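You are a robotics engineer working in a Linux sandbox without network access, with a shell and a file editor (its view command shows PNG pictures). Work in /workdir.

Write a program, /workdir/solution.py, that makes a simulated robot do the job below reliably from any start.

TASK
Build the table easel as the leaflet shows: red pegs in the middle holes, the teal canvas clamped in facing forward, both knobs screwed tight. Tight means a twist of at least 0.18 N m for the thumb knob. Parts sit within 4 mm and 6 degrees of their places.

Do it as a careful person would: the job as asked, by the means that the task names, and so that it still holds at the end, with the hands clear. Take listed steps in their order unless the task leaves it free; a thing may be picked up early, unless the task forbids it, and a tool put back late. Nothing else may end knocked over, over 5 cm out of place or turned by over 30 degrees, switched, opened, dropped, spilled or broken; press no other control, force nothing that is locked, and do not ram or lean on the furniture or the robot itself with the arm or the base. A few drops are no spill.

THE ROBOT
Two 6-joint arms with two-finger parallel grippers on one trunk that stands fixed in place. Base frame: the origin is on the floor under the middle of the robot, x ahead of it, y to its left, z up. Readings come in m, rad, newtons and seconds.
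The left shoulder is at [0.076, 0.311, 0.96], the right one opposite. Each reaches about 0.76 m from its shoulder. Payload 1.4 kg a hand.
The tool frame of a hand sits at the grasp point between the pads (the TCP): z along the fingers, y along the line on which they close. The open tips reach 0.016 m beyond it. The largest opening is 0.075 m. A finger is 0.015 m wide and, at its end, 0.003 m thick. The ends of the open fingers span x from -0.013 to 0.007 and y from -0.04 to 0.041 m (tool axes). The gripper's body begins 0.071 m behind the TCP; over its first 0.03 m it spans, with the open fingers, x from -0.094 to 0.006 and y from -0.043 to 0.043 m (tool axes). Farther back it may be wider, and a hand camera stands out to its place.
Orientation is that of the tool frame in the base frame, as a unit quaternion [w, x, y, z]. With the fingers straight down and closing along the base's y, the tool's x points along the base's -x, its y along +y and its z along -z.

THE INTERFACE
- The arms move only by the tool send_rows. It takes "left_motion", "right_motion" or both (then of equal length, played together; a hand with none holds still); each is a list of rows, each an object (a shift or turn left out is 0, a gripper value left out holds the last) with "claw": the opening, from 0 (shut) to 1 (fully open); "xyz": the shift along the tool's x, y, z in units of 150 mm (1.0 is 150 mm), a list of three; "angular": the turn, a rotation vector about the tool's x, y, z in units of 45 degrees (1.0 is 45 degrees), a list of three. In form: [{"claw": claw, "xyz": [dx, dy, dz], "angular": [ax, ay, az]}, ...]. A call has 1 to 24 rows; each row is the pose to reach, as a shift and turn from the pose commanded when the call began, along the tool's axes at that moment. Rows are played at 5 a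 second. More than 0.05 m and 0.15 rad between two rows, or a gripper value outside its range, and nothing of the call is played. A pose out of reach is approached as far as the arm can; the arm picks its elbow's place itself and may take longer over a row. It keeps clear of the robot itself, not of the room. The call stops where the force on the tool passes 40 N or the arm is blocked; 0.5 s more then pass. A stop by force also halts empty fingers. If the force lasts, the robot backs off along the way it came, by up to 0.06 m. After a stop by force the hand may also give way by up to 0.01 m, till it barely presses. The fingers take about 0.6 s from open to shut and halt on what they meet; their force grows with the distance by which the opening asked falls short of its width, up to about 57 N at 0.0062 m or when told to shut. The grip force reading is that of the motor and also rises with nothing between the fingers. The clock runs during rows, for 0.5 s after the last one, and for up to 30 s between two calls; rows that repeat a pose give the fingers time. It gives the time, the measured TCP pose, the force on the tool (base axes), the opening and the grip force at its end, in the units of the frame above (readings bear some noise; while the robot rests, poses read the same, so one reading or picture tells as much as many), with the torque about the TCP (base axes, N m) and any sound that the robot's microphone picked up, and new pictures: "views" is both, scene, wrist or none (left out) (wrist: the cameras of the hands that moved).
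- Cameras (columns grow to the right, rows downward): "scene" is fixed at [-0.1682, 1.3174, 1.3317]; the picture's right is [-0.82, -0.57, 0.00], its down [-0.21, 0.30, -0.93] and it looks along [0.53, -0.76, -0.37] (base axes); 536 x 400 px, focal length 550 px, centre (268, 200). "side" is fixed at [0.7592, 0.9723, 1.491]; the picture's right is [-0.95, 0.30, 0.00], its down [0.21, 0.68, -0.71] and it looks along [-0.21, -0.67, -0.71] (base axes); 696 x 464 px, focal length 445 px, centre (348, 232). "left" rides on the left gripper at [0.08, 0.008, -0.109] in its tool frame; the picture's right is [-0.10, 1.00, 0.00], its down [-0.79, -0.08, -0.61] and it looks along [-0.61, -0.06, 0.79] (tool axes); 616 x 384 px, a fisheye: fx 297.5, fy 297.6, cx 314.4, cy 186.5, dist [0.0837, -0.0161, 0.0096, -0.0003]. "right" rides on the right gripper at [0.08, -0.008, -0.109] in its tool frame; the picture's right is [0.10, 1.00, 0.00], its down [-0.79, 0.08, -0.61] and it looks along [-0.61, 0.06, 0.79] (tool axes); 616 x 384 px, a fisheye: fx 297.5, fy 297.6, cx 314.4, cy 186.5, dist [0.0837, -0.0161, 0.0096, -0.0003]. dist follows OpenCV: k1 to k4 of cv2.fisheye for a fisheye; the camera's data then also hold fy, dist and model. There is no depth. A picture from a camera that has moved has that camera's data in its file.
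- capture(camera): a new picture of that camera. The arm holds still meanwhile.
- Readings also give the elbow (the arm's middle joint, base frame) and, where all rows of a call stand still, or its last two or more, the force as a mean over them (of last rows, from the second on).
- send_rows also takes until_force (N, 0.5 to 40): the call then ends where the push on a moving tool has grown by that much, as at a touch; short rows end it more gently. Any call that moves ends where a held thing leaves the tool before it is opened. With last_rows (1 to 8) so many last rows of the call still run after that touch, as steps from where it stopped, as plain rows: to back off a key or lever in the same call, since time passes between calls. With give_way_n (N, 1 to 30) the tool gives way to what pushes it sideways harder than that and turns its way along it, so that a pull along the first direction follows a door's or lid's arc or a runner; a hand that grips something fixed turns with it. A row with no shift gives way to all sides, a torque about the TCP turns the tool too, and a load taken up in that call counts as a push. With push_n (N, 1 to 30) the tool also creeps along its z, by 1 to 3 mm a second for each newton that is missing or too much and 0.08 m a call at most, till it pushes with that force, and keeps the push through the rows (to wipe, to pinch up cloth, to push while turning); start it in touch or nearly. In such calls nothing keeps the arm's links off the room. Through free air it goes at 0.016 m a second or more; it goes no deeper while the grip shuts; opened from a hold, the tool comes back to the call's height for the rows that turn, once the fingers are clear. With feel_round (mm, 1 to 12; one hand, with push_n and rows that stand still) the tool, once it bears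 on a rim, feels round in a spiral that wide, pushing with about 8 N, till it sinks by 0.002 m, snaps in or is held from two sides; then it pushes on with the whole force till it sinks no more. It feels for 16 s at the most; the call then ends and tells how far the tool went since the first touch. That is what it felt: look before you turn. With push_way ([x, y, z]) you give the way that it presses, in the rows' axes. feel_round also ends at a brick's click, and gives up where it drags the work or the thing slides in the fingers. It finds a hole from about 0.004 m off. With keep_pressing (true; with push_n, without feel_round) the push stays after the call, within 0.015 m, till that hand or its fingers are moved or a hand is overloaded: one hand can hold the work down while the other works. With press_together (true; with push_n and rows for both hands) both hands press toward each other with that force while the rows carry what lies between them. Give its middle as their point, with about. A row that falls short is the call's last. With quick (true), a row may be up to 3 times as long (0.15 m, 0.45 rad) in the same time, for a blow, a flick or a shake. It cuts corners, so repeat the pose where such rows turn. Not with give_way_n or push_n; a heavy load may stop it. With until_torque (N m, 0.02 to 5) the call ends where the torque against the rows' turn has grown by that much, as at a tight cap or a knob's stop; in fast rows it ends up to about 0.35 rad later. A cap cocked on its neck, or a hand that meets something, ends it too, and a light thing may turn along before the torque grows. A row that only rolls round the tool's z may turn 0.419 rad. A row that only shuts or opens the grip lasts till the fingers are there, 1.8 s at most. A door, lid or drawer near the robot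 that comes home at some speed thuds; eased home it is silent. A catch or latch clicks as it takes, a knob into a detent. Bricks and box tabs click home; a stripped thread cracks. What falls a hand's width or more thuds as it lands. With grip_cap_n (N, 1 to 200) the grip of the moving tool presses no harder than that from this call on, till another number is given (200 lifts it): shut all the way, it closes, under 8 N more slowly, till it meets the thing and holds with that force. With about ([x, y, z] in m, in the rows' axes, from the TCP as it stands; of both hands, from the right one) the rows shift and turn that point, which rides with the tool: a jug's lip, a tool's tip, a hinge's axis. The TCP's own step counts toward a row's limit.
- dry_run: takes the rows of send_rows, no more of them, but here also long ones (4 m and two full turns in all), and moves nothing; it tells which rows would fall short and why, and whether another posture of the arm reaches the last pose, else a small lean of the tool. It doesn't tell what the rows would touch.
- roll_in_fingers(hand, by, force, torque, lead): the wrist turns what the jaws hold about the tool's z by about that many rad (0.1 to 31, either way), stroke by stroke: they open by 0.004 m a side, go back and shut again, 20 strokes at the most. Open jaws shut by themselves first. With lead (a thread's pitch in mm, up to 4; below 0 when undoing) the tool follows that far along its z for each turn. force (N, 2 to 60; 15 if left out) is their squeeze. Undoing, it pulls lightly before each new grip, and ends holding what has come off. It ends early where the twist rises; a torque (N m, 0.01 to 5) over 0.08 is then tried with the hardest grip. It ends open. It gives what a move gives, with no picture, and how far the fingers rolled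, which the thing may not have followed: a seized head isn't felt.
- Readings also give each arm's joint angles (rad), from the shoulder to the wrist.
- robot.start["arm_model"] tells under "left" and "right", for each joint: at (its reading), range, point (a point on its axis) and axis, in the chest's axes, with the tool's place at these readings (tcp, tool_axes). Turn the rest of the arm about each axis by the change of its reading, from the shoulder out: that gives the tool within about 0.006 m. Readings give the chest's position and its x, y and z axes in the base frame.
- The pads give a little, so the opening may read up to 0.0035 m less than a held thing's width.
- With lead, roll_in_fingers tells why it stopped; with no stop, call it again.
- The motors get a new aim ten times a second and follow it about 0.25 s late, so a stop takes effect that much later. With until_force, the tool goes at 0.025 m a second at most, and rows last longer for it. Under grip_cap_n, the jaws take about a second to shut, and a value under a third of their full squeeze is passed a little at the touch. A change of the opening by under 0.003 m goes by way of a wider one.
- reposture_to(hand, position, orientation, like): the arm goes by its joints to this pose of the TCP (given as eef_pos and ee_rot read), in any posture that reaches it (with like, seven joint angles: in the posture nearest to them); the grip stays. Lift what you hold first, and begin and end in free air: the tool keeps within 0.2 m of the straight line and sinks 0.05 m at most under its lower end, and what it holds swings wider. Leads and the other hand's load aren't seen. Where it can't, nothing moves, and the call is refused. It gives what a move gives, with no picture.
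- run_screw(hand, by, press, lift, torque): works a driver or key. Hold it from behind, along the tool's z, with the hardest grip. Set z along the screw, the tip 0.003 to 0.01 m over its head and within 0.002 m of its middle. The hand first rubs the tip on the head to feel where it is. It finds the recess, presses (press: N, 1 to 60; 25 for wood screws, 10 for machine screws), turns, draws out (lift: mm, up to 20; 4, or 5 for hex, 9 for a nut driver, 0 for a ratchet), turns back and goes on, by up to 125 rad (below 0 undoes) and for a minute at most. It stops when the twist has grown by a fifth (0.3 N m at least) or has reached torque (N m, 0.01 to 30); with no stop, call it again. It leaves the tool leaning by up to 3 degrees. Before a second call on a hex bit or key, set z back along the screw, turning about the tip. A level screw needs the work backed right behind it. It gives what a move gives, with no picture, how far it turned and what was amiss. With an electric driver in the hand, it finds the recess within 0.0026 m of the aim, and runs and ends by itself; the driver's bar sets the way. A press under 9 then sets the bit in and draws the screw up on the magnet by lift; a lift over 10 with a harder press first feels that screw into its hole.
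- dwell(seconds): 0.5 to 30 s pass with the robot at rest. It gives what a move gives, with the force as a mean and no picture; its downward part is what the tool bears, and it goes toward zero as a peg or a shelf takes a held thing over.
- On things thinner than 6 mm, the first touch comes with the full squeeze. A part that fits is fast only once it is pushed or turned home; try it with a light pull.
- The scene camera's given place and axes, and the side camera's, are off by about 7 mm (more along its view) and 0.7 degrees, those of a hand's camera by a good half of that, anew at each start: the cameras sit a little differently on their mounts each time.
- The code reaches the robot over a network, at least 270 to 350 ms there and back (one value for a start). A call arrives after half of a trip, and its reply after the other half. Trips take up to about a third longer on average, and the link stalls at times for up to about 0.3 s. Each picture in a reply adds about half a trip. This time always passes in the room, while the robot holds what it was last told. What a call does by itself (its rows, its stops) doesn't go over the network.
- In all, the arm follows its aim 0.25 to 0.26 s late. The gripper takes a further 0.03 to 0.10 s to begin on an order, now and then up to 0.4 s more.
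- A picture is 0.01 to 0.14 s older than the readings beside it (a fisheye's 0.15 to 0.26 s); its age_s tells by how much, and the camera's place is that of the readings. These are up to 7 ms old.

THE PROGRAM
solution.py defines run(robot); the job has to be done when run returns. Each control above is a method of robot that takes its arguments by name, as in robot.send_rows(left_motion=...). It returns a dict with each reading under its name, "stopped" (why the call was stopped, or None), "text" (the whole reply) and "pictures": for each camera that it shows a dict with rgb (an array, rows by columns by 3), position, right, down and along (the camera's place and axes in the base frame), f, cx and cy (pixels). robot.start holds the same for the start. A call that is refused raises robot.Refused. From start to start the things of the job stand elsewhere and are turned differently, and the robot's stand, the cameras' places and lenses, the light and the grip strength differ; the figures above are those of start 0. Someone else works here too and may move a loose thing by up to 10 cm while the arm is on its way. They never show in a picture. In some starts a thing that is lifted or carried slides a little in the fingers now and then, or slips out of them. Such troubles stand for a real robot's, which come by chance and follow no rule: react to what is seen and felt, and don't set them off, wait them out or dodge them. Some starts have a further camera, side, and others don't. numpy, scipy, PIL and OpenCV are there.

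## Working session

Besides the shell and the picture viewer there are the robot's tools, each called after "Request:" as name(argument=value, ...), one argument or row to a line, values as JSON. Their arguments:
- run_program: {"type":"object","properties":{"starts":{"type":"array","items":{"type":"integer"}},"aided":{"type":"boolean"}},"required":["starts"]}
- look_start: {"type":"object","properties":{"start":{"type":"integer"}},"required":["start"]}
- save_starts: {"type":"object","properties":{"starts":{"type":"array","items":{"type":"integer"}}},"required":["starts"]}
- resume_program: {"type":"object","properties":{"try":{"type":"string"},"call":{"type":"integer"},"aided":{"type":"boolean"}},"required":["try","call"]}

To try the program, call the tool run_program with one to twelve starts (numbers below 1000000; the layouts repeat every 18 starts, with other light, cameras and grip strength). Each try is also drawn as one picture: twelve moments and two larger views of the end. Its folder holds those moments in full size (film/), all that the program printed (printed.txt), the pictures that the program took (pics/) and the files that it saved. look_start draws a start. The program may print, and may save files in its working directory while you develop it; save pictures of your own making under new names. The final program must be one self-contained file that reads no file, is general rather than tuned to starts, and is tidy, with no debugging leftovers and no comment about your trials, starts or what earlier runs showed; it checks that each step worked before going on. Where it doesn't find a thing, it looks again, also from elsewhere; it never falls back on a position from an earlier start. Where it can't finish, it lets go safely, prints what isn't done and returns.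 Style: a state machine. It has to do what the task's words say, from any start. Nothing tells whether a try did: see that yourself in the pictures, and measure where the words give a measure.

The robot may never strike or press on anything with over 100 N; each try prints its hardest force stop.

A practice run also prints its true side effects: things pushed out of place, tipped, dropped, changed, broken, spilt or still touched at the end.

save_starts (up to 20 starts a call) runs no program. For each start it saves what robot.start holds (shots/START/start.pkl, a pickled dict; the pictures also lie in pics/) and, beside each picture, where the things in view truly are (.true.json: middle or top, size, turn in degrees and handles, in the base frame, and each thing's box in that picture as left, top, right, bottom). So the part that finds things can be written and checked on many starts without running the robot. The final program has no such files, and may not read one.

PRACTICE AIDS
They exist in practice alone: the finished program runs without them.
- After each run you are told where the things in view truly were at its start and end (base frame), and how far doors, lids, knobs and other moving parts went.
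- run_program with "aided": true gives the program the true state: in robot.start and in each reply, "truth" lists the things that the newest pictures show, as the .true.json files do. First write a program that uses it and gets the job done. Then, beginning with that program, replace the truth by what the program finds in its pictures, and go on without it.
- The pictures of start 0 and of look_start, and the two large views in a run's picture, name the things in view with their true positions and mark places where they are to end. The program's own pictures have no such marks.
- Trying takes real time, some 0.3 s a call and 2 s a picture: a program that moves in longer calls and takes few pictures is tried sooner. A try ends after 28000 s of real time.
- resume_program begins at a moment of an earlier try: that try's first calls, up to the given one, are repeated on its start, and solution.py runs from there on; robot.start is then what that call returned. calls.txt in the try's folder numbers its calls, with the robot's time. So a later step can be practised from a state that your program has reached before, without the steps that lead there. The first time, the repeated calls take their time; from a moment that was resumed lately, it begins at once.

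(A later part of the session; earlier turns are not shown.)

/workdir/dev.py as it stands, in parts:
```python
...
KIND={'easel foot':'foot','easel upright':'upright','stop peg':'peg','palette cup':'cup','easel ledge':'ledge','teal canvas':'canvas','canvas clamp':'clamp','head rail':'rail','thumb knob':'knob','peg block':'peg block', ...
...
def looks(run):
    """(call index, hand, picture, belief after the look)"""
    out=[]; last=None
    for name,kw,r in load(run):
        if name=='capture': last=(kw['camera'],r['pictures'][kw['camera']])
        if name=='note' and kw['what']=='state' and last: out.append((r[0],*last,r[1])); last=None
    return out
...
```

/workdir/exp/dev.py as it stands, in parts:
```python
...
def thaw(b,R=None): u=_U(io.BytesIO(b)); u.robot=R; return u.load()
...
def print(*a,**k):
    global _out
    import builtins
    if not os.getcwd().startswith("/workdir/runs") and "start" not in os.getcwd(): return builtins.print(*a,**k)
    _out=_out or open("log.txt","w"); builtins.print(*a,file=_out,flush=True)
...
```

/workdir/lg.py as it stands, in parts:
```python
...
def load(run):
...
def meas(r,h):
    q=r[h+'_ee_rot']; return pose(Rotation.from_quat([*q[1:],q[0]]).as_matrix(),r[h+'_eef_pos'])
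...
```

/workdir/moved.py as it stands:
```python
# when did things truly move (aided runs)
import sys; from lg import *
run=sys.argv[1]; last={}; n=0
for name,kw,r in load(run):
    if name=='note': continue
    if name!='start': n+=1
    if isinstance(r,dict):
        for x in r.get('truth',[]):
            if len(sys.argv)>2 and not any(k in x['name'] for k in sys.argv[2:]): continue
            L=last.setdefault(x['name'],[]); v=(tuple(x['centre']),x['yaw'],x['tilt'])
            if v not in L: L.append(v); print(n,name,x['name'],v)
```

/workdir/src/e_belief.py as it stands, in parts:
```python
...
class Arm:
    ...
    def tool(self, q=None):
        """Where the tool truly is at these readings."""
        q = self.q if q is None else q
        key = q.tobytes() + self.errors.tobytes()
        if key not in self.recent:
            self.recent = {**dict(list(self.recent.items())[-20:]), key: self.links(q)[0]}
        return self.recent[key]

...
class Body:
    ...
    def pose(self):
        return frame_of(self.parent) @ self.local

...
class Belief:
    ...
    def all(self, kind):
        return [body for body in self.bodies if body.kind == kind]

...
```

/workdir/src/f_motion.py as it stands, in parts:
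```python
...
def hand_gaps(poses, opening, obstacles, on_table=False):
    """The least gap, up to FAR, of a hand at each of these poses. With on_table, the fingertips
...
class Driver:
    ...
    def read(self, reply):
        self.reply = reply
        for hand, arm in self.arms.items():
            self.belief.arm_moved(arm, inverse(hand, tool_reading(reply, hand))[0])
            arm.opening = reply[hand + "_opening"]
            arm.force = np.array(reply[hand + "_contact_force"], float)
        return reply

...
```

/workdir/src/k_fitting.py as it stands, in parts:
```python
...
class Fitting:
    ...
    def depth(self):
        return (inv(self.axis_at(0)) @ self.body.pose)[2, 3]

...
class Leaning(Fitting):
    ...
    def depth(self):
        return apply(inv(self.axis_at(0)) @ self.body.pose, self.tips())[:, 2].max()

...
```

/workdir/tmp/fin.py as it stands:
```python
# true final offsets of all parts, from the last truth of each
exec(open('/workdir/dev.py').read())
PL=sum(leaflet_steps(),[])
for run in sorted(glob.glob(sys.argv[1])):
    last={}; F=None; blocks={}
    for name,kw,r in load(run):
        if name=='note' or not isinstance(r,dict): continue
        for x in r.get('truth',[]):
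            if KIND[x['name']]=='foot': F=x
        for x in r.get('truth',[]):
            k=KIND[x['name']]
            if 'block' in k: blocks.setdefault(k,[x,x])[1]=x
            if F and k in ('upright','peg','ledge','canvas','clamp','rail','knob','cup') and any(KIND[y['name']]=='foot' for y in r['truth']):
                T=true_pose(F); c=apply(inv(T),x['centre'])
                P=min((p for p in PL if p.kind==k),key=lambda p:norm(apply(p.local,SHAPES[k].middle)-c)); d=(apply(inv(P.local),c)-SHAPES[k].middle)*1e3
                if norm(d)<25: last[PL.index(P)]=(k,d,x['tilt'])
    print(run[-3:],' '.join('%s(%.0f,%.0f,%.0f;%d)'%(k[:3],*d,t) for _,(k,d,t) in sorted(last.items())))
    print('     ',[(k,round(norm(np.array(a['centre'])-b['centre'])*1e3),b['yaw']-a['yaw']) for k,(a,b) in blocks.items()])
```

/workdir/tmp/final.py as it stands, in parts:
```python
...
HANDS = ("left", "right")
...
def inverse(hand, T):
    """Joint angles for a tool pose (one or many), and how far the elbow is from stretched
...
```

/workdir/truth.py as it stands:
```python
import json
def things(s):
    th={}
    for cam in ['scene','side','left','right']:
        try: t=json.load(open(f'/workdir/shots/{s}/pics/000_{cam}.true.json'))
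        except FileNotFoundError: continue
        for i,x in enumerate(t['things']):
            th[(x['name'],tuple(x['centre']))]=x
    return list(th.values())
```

```bash
cd /workdir && export OMP_NUM_THREADS=1 OPENBLAS_NUM_THREADS=1; cat tmp/dryall.txt; rm -f runs/025_*/*.pkl; PYTHONPATH=$PYTHONPATH:/workdir python3 moved.py 026_start167 2>&1 | cut -c1-150 | tail -22; awk '/^== SWEEP peg 2/{f=1} f' runs/026_start167/log.txt | head -24 | cut -c1-170
```

```text
bash: line 87: setsid: command not found
77 send_rows easel upright ((0.525, 0.109, 0.923), -88.0, 12)
78 send_rows easel upright ((0.514, 0.208, 0.888), -88.0, 13)
78 send_rows easel upright ((0.524, 0.109, 0.917), -88.0, 12)
81 send_rows easel foot ((0.508, 0.158, 0.769), -88.0, 0)
81 send_rows easel upright ((0.514, 0.209, 0.888), -88.0, 13)
81 send_rows easel upright ((0.521, 0.109, 0.911), -88.0, 12)
82 send_rows easel foot ((0.507, 0.159, 0.769), -88.0, 0)
82 send_rows easel upright ((0.513, 0.209, 0.888), -88.0, 13)
82 send_rows easel upright ((0.519, 0.109, 0.899), -88.0, 13)
83 send_rows easel foot ((0.506, 0.159, 0.769), -89.0, 0)
83 send_rows easel upright ((0.512, 0.209, 0.888), -89.0, 13)
83 send_rows easel upright ((0.514, 0.108, 0.888), -88.0, 12)
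87 send_rows easel upright ((0.515, 0.109, 0.888), -89.0, 13)
99 send_rows stop peg ((0.534, -0.035, 0.747), 65.0, 89)
100 send_rows stop peg ((0.534, -0.036, 0.782), 66.0, 90)
102 send_rows stop peg ((0.37, 0.179, 0.781), -155.0, 90)
104 send_rows stop peg ((0.362, 0.181, 0.754), -154.0, 90)
105 send_rows stop peg ((0.362, 0.183, 0.747), -154.0, 90)
106 send_rows stop peg ((0.362, 0.184, 0.747), -154.0, 89)
107 send_rows stop peg ((0.363, 0.184, 0.747), -154.0, 90)
112 send_rows stop peg ((0.331, 0.138, 0.747), 11.0, 90)
113 send_rows stop peg ((0.323, -0.098, 0.007), -171.0, 90)
== SWEEP peg 2 call 90 t 193 cpu 29
  far []
== CHOOSE peg 2 call 90 t 193 cpu 29
== FETCH peg 2 call 90 t 193 cpu 29
  fetch peg 0.84 False
  take peg 0.91 right 13 skew 0 [ 368.2  179.5  747.0]
  look r 93 foo 0.89/60 lea 0.52/5 can 0.96/62 cla 0.97/26 rai 0.99/137 peg 0.90/63 peg 0.87/31
  look r 95 foo 0.89/58 lea 0.43/10 can 0.98/54 cla 0.92/51 rai 0.98/160 peg 0.84/63 peg 0.91/28
  grip miss [   1.7   -0.1   -0.4    0.0    0.1   -0.2]
  opening 12.7
  look r 101 foo 0.90/62 lea 0.51/12 can 0.96/66 can 0.75/19 cla 1.00/25 rai 0.99/135 peg 0.89/62 peg 0.79/17
  in hand change [   0.0   -0.2   -0.9   -0.3   -0.2    0.0]
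  look r 103 foo 0.71/69 led 0.64/132 upr 0.76/28 peg 0.81/17
  look r 109 foo 0.62/70 lea 0.71/12 led 0.77/142 upr 0.86/15 peg 0.90/32
== CHOOSE peg 2 call 109 t 240 cpu 33
== FETCH peg 2 call 109 t 240 cpu 33
  fetch peg 0.90 False
  take peg 1.16 left 2 skew 0 
  look l 114 foo 0.69/115 lea 0.91/11 upr 0.92/14 upr 0.94/127 cla 0.50/37 peg 0.00/20
   cand peg 0.20 0.02 20 [ 363.4  289.1  766.0] 0.0
   cand peg 0.20 0.00 0 [ 323.4  303.1  766.0] 0.0
   cand peg 0.20 0.06 28 [ 403.4  257.1  747.0] 180.0
   cand peg 0.20 0.08 24 [ 403.4  253.1  747.0] -0.0
   cand peg 0.20 0.02 20 [ 363.4  289.1  766.0] -20.0
```

```bash
cd /workdir && export OMP_NUM_THREADS=1 OPENBLAS_NUM_THREADS=1 && (PYTHONPATH=$PYTHONPATH:/workdir nohup nice python3 dry.py 0 1 3 5 6 8 9 10 11 12 15 16 > tmp/dryall.txt 2>&1 &) ; cat > tmp/calls.py <<'EOF'
exec(open('/workdir/dev.py').read())
run=sys.argv[1]; lo,hi=int(sys.argv[2]),int(sys.argv[3]); kinds=sys.argv[4:]
n=0
np.set_printoptions(precision=0,suppress=True,formatter={'float':lambda x:'%.0f'%x})
for name,kw,r in load(run):
    if name in('note','start') or not isinstance(r,dict): continue
    n+=1
    if n>hi: break
    if n<lo: continue
    s=''
    for h in HANDS:
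        if h+'_motion' in kw or kw.get('hand')==h:
            T=meas(r,h); s+=' %s rows %d at %s z %s open %.1f t %.1f'%(h[0],len(kw.get(h+'_motion',[])),T[:3,3]*1e3,T[:3,2]*100,r[h+'_opening']*1e3,r['time_s'])
    if name=='capture': s=kw['camera']
    print(n,name[:4],s,(r.get('stopped') or '')[:50],' '.join('%s%s y%.0f t%.0f'%(KIND[x['name']][:3],np.array(x['centre'])*1e3,x['yaw'],x['tilt']) for x in r.get('truth',[]) if KIND[x['name']] in kinds), 'SOUND' if 'thud' in r.get('text','') else '')
EOF
PYTHONPATH=$PYTHONPATH:/workdir python3 tmp/calls.py 026_start167 102 115 peg | cut -c1-200
```

```text
102 send  r rows 22 at [364 182 798] z [-28 54 -80] open 12.6 t 227.0  peg[370 179 781] y-155 t90 peg[620 -239 747] y166 t90 
103 capt right  peg[370 179 781] y-155 t90 peg[620 -239 747] y166 t90 
104 send  r rows 12 at [358 183 772] z [-29 54 -79] open 12.6 t 231.0  peg[362 181 754] y-154 t90 peg[620 -239 747] y166 t90 
105 send  r rows 12 at [358 185 764] z [-29 55 -79] open 12.6 t 234.3  peg[362 183 747] y-154 t90 peg[620 -239 747] y166 t90 
106 send  r rows 2 at [358 186 764] z [-29 55 -79] open 12.6 t 235.5  peg[362 184 747] y-154 t89 peg[620 -239 747] y166 t90 
107 send  r rows 2 at [358 186 764] z [-29 55 -79] open 38.8 t 237.0  peg[363 184 747] y-154 t90 peg[620 -239 747] y166 t90 
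108 send  r rows 8 at [357 183 807] z [-30 54 -79] open 38.8 t 239.6  peg[363 184 747] y-154 t90 peg[620 -239 747] y166 t90 
109 capt right  peg[363 184 747] y-154 t90 peg[620 -239 747] y166 t90 
110 send  r rows 24 at [320 -533 1074] z [41 -26 -87] open 38.8 t 246.8  peg[363 184 747] y-154 t90 peg[620 -239 747] y166 t90 
111 send  r rows 5 at [237 -572 1096] z [28 -43 -86] open 38.8 t 248.7  peg[363 184 747] y-154 t90 peg[620 -239 747] y166 t90 
112 send  l rows 24 at [370 206 804] z [32 -62 -72] open 39.9 t 254.4  peg[331 138 747] y11 t90 peg[620 -239 747] y166 t90 
113 send  l rows 2 at [354 198 796] z [30 -64 -71] open 39.9 t 255.6  peg[323 -98 7] y-171 t90 peg[620 -239 747] y166 t90 SOUND
114 capt left  peg[323 -98 7] y-171 t90 peg[620 -239 747] y166 t90 
115 send  l rows 18 at [439 147 859] z [50 56 -66] open 74.9 t 261.2  peg[323 -98 7] y-171 t90 peg[620 -239 747] y166 t90 
```

```bash
cd /workdir && export OMP_NUM_THREADS=1 OPENBLAS_NUM_THREADS=1 && cat > tmp/e14.py <<'EOF'
exec(open('/workdir/dev.py').read())
run=sys.argv[1]; call=int(sys.argv[2]); kind=sys.argv[3]
it=[i for i in looks(run) if i[0]<call][-1]; B=thaw(it[3])
n=0; last=None
for name,kw,r in load(run):
    if name in('note','start') or not isinstance(r,dict): continue
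    n+=1
    if n==call: break
    if name!='capture': last=r
h='left' if 'left_motion' in kw else 'right'; T0=meas(last,h); arm=B.arms[h]
print('table depth',[B.table.depth(b.middle)*1e3 for b in B.all(kind)])
for row in kw[h+'_motion']:
    T=T0@pose(Rotation.from_rotvec(np.array(row['angular'])*np.pi/4).as_matrix(),np.array(row['xyz'])*0.15); q=inverse(h,T)[0]; Tt=arm.tool(q)
    print(Tt[:3,3]*1e3,['%.0f'%(1e3*hand_gaps(Tt[None],0.04,[(b.shape,b.pose)])[0]) for b in B.all(kind)])
EOF
PYTHONPATH=$PYTHONPATH:/workdir python3 tmp/e14.py 026_start167 112 peg | cut -c1-200;  PYTHONPATH=$PYTHONPATH:/workdir python3 tmp/calls.py 026_start174 130 146 peg | cut -c1-200
```

```text
table depth [np.float64(-200.09836358363086), np.float64(-71.62097987584981)]
[ 246.3  576.5 1113.1] ['30', '30']
[ 259.9  585.1 1138.0] ['30', '30']
[ 273.8  592.2 1163.5] ['30', '30']
[ 284.8  596.3 1183.8] ['30', '30']
[ 293.6  598.5 1199.8] ['30', '30']
[ 300.5  599.4 1212.5] ['30', '30']
[ 322.3  600.4 1203.0] ['30', '30']
[ 352.4  592.5 1182.6] ['30', '30']
[ 381.4  580.5 1160.2] ['30', '30']
[ 407.5  564.9 1136.7] ['30', '30']
[ 430.6  546.0 1112.3] ['30', '30']
[ 450.4  524.3 1087.3] ['30', '30']
[ 466.6  500.3 1061.1] ['30', '30']
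[ 479.2  474.2 1033.8] ['30', '30']
[ 487.5  446.5 1006.5] ['30', '30']
[ 491.5  417.5  979.5] ['30', '30']
[ 491.0  387.8  953.0] ['30', '30']
[ 486.0  357.8  927.1] ['30', '30']
[ 476.5  328.0  902.3] ['30', '30']
[ 462.6  299.0  878.6] ['30', '30']
[ 444.3  271.3  856.3] ['30', '30']
[ 421.9  245.4  835.6] ['30', '30']
[ 395.5  221.7  816.9] ['30', '30']
[ 371.9  204.8  803.4] ['30', '30']
130 capt right  peg[563 -40 747] y54 t90 peg[388 -210 772] y-124 t88 
131 send  r rows 12 at [376 -195 766] z [47 -28 -83] open 12.5 t 296.8  peg[563 -40 747] y54 t90 peg[390 -209 754] y-124 t89 
132 send  r rows 11 at [383 -197 759] z [49 -29 -83] open 12.5 t 299.8  peg[563 -40 747] y54 t90 peg[399 -212 747] y-124 t89 
133 send  r rows 2 at [383 -196 759] z [49 -29 -83] open 12.5 t 301.0  peg[563 -40 747] y54 t90 peg[398 -211 747] y-124 t89 
134 send  r rows 2 at [382 -195 759] z [49 -29 -83] open 38.4 t 302.6  peg[563 -40 747] y54 t90 peg[397 -213 747] y-124 t90 
135 send  r rows 6 at [368 -185 785] z [48 -28 -83] open 38.4 t 304.7  peg[563 -40 747] y54 t90 peg[397 -213 747] y-124 t90 
136 capt right  peg[563 -40 747] y54 t90 peg[397 -213 747] y-124 t90 
137 send  r rows 18 at [232 -570 1095] z [27 -44 -86] open 38.4 t 310.6  peg[563 -40 747] y54 t90 peg[397 -213 747] y-124 t90 
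138 send  l rows 24 at [418 -149 855] z [62 -34 -71] open 40.1 t 316.4  peg[563 -40 747] y54 t90 peg[397 -213 747] y-124 t90 
139 send  l rows 4 at [378 -207 805] z [59 -41 -69] open 40.1 t 318.0  peg[563 -40 747] y54 t90 peg[420 -307 747] y6 t90 
140 capt left  peg[563 -40 747] y54 t90 peg[420 -307 747] y6 t90 
141 send  l rows 16 at [382 -128 992] z [56 -59 -58] open 74.9 t 323.3  peg[563 -40 747] y54 t90 peg[420 -307 747] y6 t90 
142 capt left  peg[563 -40 747] y54 t90 peg[420 -307 747] y6 t90 
143 send  l rows 24 at [266 564 1094] z [33 43 -84] open 74.9 t 329.9  peg[563 -40 747] y54 t90 peg[420 -307 747] y6 t90 
144 send  l rows 3 at [235 573 1098] z [28 44 -85] open 74.9 t 331.4  peg[563 -40 747] y54 t90 peg[420 -307 747] y6 t90 
145 send  r rows 17 at [378 -156 854] z [12 -49 -86] open 75.0 t 335.6  peg[563 -40 747] y54 t90 peg[420 -307 747] y6 t90 
146 capt right  peg[563 -40 747] y54 t90 peg[420 -307 747] y6 t90 
```

```bash
cd /workdir && export OMP_NUM_THREADS=1 OPENBLAS_NUM_THREADS=1 && awk '/^== SWEEP peg 2/{f=1} f' runs/026_start170/log.txt | grep -v "^  look\|CHOOSE" | head -62 | cut -c1-200
```

```text
== SWEEP peg 2 call 92 t 202 cpu 29
  far []
== FETCH peg 2 call 92 t 202 cpu 29
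  fetch peg 0.92 False
  take peg 1.18 left 2 skew 0 
  grip miss [  -0.1    1.1    0.4   -0.0    0.0   -0.2]
  opening 12.7
  in hand change [   0.0   -0.1   -0.5   -0.7   -0.0    0.0]
== FIT peg 2 call 105 t 241 cpu 31
lined [   0.2    2.1    7.9    0.1   -0.1    0.0] bias [  -1.4    4.1   -1.0   -2.2    0.1    2.4]
lined [  -1.4    1.4    6.1    0.3   -0.0   -0.3] bias [  -2.2    4.7   -1.7   -0.4   -0.1    2.5]
lined [  -0.4   -1.2    6.7   -0.1   -0.0    0.3] bias [  -2.5    3.9   -2.8   -0.2    0.3    2.6]
 in [   0.0   -0.2   15.3    0.0   -0.3   -0.1]
 adv 11.3 [  -0.4    0.4    9.5    0.2   -0.2   -0.3]
seen [   0.1    0.1   10.2   -0.6   -0.0   -0.2] [([0.659, 0.172, 0.747], -33.0, 90), ([0.418, 0.383, 0.83], -100.0, 79)]
  entered peg 0 [   0.2    0.0]
 adv 5.2 [  -0.1   -0.6    2.9    0.1   -0.4   -0.3]
 adv -3.0 [   0.2   -1.0   -0.3   -0.3    0.5    0.6]
 adv -3.0 [   0.4   -1.3   -0.4   -0.3    0.4    0.5]
 adv -3.0 [   0.2   -1.5   -0.4   -0.4    0.3    0.6]
 adv -3.0 [   0.5   -1.9   -0.4   -0.5    0.5    0.7]
seen [   0.1   -0.9   -0.0   -0.9    0.7    0.8] [([0.659, 0.172, 0.747], -33.0, 90), ([0.426, 0.379, 0.827], -99.0, 78)]
released [  -0.4   -1.0   -0.3    0.1   -0.2    0.8] [([0.659, 0.172, 0.747], -33.0, 90), ([0.426, 0.379, 0.827], -102.0, 82)] [([0.419, 0.328, 0.769], -111.0, 0)]
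== CHECK peg 2 call 137 t 304 cpu 35
  misplacement peg [  -0.0   -0.9   -1.1] 0.3
  misplacement peg [  -0.0   -0.9   -1.1] 0.3
== SWEEP peg 3 call 137 t 304 cpu 35
  far []
== FETCH peg 3 call 137 t 304 cpu 35
  fetch peg 0.93 False
  take peg 0.86 left 26 skew 0 [ 415.6 -151.9  747.0]
  grip miss [   1.3    0.5   -0.6    0.0    0.2   -0.2]
  opening 34.9
  in hand change [  -1.2   -1.3    0.2   -0.3   -0.2   -0.0]
== FETCH peg 3 call 157 t 356 cpu 39
  fetch peg 0.93 False
  take peg 1.07 left 2 skew 0 
  grip miss [   1.3    0.1    0.9    0.2    0.0   -0.1]
  opening 12.5
  in hand change [   0.0   -0.1   -0.3   -0.3   -0.0    0.0]
== FIT peg 3 call 165 t 373 cpu 40
lined [   0.9    0.8    6.3   -0.4   -0.5   -0.1] bias [   1.8    3.1   -1.2   -2.9   -0.0    0.0]
 in [  -1.3    2.6   15.2    0.5   -0.1   -0.3]
 adv 11.2 [  -1.5    3.1    9.0    0.8   -0.1   -0.3]
seen [ -18.1    4.7    3.3    0.5  -13.6   -3.1] [([0.396, 0.302, 0.833], -124.0, 80), ([0.426, 0.379, 0.827], -101.0, 82)]
  entered peg 0 [  -4.0    4.0]
 adv -1.7 [  -5.6    7.4   -4.0    1.0   -0.1   -0.5]
seen [ -14.2    6.2    4.4    0.4   -3.6   -1.1] [([0.399, 0.288, 0.834], -110.0, 80), ([0.426, 0.371, 0.827], -102.0, 82)]
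 adv -0.6 [  -7.1   10.0   -5.0    1.7    0.1   -0.6]
seen [ -13.5    9.3    1.5    2.0   -2.7   -1.2] [([0.407, 0.28, 0.837], -106.0, 82), ([0.427, 0.365, 0.827], -99.0, 82)]
released [  -0.0   -0.0    1.5    0.0   -0.0   -1.2] [([0.445, 0.339, 0.747], -175.0, 90), ([0.427, 0.365, 0.827], -99.0, 82)] [([0.427, 0.313, 0.769], -104.0, 0)]
== SEARCH peg 3 call 189 t 423 cpu 44
   on easel peg 0 0.09 42
   on easel peg 5 0.07 50
   on easel peg 10 0.08 60
   on easel peg 15 0.07 75
   on easel peg 20 0.07 86
   cand peg 0.22 0.02 8 [ 282.7  119.4  747.0] 0.0
   cand peg 0.22 0.01 21 [ 282.7  123.4  747.0] 180.0
   cand peg 0.21 0.07 4 [ 300.3  235.4  747.0] -12.0
   cand peg 0.21 0.03 4 [ 301.2  239.3  747.0] 168.0
   cand peg 0.22 0.02 14 [ 282.1  119.5  747.0] -20.0
```

```bash
cd /workdir && export OMP_NUM_THREADS=1 OPENBLAS_NUM_THREADS=1 && awk '/^== SWEEP peg 3/{f=1} f' runs/026_start170/log.txt | grep "^  look\|^seen\|^lined" | head -24 | cut -c1-150; PYTHONPATH=$PYTHONPATH:/workdir python3 tmp/calls.py 026_start170 137 180 foot | awk '{k=$(NF-4) $(NF-3) $(NF-1); if(k!=p) print; p=k}' | cut -c1-150
```

```text
  look l 141 can 0.93/88 peg 0.86/7 peg 0.80/35
  look l 143 can 0.94/109 peg 0.84/7 peg 0.87/35
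  look l 149 can 0.91/109 peg 0.92/20 peg 0.96/26
  look l 151 peg 0.99/76 cup 0.98/24 peg 0.93/26
  look l 157 peg 1.00/80 cup 0.85/30 peg 0.80/35
  look l 159 can 0.88/44 can 0.79/63 cla 0.81/44 rai 0.97/74 peg 0.83/61 cup 0.81/27 peg 0.95/21
  look l 161 can 0.89/41 can 0.78/64 cla 0.80/39 rai 0.93/56 peg 0.76/51 cup 0.71/26 peg 0.96/17
  look l 165 can 0.81/44 can 0.79/65 cla 0.80/45 rai 0.96/69 peg 0.86/61 cup 0.85/26 peg 0.73/4
  look l 168 foo 0.85/142 lea 0.80/59 upr 0.96/11 upr 0.90/73 cla 0.55/110 peg 0.94/12 peg 0.56/4
  look r 171 foo 0.78/98 lea 0.38/75 upr 0.94/91 can 0.92/33 can 0.91/26 cla 0.95/75 peg 0.94/20
  look l 173 foo 0.76/165 lea 0.75/88 upr 0.86/24 upr 0.93/88 cla 0.40/93 peg 0.95/11 peg 0.69/5
  look r 174 foo 0.74/98 lea 0.40/74 upr 0.93/92 can 0.93/33 can 0.89/27 cla 0.95/84 peg 0.83/18
lined [   0.9    0.8    6.3   -0.4   -0.5   -0.1] bias [   1.8    3.1   -1.2   -2.9   -0.0    0.0]
  look l 177 foo 0.73/152 lea 0.71/82 upr 0.91/38 upr 0.95/91 can 0.38/8 cla 0.41/100 peg 0.97/12 peg 0.71/5
  look r 178 foo 0.74/98 lea 0.38/72 upr 0.81/91 upr 0.70/32 can 0.94/33 can 0.89/27 cla 0.97/82 peg 0.77/7
seen [ -18.1    4.7    3.3    0.5  -13.6   -3.1] [([0.396, 0.302, 0.833], -124.0, 80), ([0.426, 0.379, 0.827], -101.0, 82)]
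  look l 180 foo 0.84/145 lea 0.80/47 upr 0.86/39 upr 0.96/83 can 0.92/32 can 0.61/31 cla 0.33/101 peg 0.97/12 peg 0.95/5 kno 0.52/37
  look r 181 foo 0.71/100 lea 0.40/73 upr 0.73/105 upr 0.51/21 can 0.95/33 can 0.90/26 cla 0.96/82 peg 0.74/7
seen [ -14.2    6.2    4.4    0.4   -3.6   -1.1] [([0.399, 0.288, 0.834], -110.0, 80), ([0.426, 0.371, 0.827], -102.0, 82)]
  look l 183 foo 0.84/119 lea 0.80/49 upr 0.78/43 upr 0.97/86 can 0.80/32 can 0.68/43 cla 0.29/106 rai 0.79/38 peg 0.94/12 peg 0.73/5 kno 0.61/29
  look r 184 foo 0.70/103 lea 0.39/75 upr 0.81/101 upr 0.54/29 can 0.94/33 can 0.90/26 cla 0.95/82 peg 0.76/6
seen [ -13.5    9.3    1.5    2.0   -2.7   -1.2] [([0.407, 0.28, 0.837], -106.0, 82), ([0.427, 0.365, 0.827], -99.0, 82)]
  look l 188 foo 0.91/84 lea 0.81/62 upr 0.92/99 upr 0.96/100 can 0.66/34 cla 0.33/86 peg 0.98/12 peg 0.05/16
  look r 189 foo 0.71/102 lea 0.42/81 upr 0.85/96 upr 0.63/57 can 0.94/33 can 0.90/26 cla 0.94/81 peg 0.06/19
137 capt right  foo[419 328 769] y-111 t0 
179 send  l rows 18 at [384 294 849] z [56 -20 -81] open 12.5 t 411.7  foo[423 319 769] y-107 t0 
```

```bash
cd /workdir; cat tmp/dryall.txt | tail -60; ps aux | grep python | head; ls runs | tail -15; wc -l src/*.py
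```

```text
0 cpu 70 robot 1256 push 4 slide 2 clear 0 take 18 troubles 0 The easel is built.
agent     4371  0.0  0.0   4320  2652 ?        S    16:09   0:00 grep python
025_start155
025_start157
025_start158
026_start148
026_start158
026_start159
026_start160
026_start161
026_start162
026_start165
026_start167
026_start168
026_start170
026_start172
026_start174
   165 src/a_geom.py
   152 src/b_shapes.py
   123 src/c_parts.py
   240 src/d_vision.py
   336 src/e_belief.py
   331 src/f_motion.py
    93 src/g_survey.py
   233 src/ga_finding.py
   380 src/h_plans.py
   205 src/i_stand.py
   270 src/j_hands.py
   378 src/k_fitting.py
   137 src/l_screwing.py
   252 src/m_pushing.py
   567 src/n_job.py
  3862 total
```

```bash
cd /workdir; export OMP_NUM_THREADS=1 OPENBLAS_NUM_THREADS=1; PYTHONPATH=$PYTHONPATH:/workdir python3 tmp/fin.py 'runs/026_*'
```

```text
148 upr(0,-0,-0;12) upr(-0,1,-0;12) peg(0,-1,2;83) peg(1,-1,1;83) led(1,0,-1;8) can(0,0,-1;13) cla(-1,1,-2;13) rai(-1,2,-0;12) kno(0,1,-0;12) kno(-1,1,-0;12) cup(1,-2,-0;8) cup(0,-0,-0;8)
      [('canvas block', 12, -7.0), ('peg block', 0, 0.0)]
158 upr(1,0,-0;13) upr(-0,1,-0;13) peg(0,-1,1;82) peg(0,-0,-0;82) led(1,-0,-1;8) can(-2,1,-1;13) cla(-0,1,-2;13) rai(0,1,-1;13) kno(0,1,-0;13) kno(-1,2,-1;13) cup(0,1,0;8)
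      [('peg block', 2, 2.0), ('canvas block', 35, -7.0)]
159 upr(0,1,-0;13) upr(-0,1,-0;13) peg(0,-1,1;81) peg(0,-0,-0;80) led(1,-0,-1;10) can(-1,1,-1;13) cla(-1,2,-2;13) rai(1,2,-0;13) kno(1,2,-1;13) kno(-1,3,-1;13) cup(1,0,0;10) cup(1,1,0;10)
      [('peg block', 1, 0.0), ('canvas block', 3, 0.0)]
160 upr(-1,0,-0;12) upr(-0,1,-0;13) peg(-1,-1,2;83) peg(0,-0,1;83) led(-1,0,-1;8) can(-1,-0,-1;13) cla(-1,1,-2;13) rai(0,2,-0;12) kno(-1,0,-0;12)
      [('canvas block', 28, -9.0), ('peg block', 0, 0.0)]
161 upr(0,1,-0;12) upr(-0,1,-0;12) peg(-0,-1,1;83) peg(-1,-1,2;83) led(-1,0,-1;8) can(1,0,-1;13) cla(0,1,-2;13) rai(-1,3,-0;12) kno(1,1,-0;12) kno(-1,1,-0;12) cup(-0,-0,0;8) cup(-0,1,0;8)
      [('canvas block', 0, 4.0), ('peg block', 0, 0.0)]
162 upr(-0,1,-0;12) upr(-0,0,-0;12) peg(-0,-0,1;82) peg(-1,-0,1;83) led(-0,-0,-1;8) can(-4,1,-1;13) cla(-0,1,-2;13) rai(-0,2,-0;12) kno(-1,2,-0;12) kno(-0,2,-0;12) cup(-1,1,0;8) cup(-1,-1,-0;8)
      [('peg block', 0, 0.0), ('canvas block', 30, -14.0)]
165 upr(1,1,-0;13) upr(-0,1,-0;13) peg(1,-1,2;83) peg(0,-1,3;83) led(-0,-0,-1;8) can(1,0,-1;13) cla(0,1,-2;13) rai(-0,2,-0;13) kno(1,2,-1;13) kno(0,2,-1;13) cup(0,-1,-0;8) cup(1,1,-1;8)
      [('canvas block', 2, -4.0), ('peg block', 0, 0.0)]
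167 upr(0,0,-0;13) upr(0,1,-0;13)
      [('peg block', 0, 0.0), ('canvas block', 0, 0.0)]
168 upr(1,1,-0;13) upr(-1,0,-0;13) peg(-0,-0,1;83) peg(-0,-1,3;83) led(-0,-0,-1;7) can(-2,-0,-1;14) cla(0,2,-2;14) rai(1,2,-0;13) kno(1,2,-1;13) kno(0,1,-0;13) cup(-0,-0,0;7) cup(-0,-1,-0;7)
      [('peg block', 1, -1.0), ('canvas block', 0, 0.0)]
170 upr(-0,0,-0;13) upr(1,1,-0;13) peg(-0,-1,1;82) peg(-13,9,2;82)
      [('canvas block', 0, 0.0), ('peg block', 0, 0.0)]
172 upr(0,1,-0;13) upr(0,0,-0;13) peg(1,-1,1;82) peg(1,-0,1;82) led(1,0,-1;8) can(-0,1,-1;14) cla(0,2,-2;14) rai(-0,3,-0;13) kno(1,2,-1;13) kno(0,-1,5;12)
      [('canvas block', 0, 0.0), ('peg block', 0, 0.0)]
174 upr(0,-0,-0;12) upr(-1,0,-0;12) peg(0,-1,1;83) peg(-0,-1,2;83) led(-0,-0,-1;7) can(1,-0,-1;14) cla(-1,1,-2;14) rai(-1,2,-0;12) kno(-1,1,-0;12) kno(-1,2,-0;12) cup(1,-1,-0;7) cup(0,-0,0;7)
      [('peg block', 0, 0.0), ('canvas block', 9, -12.0)]
```

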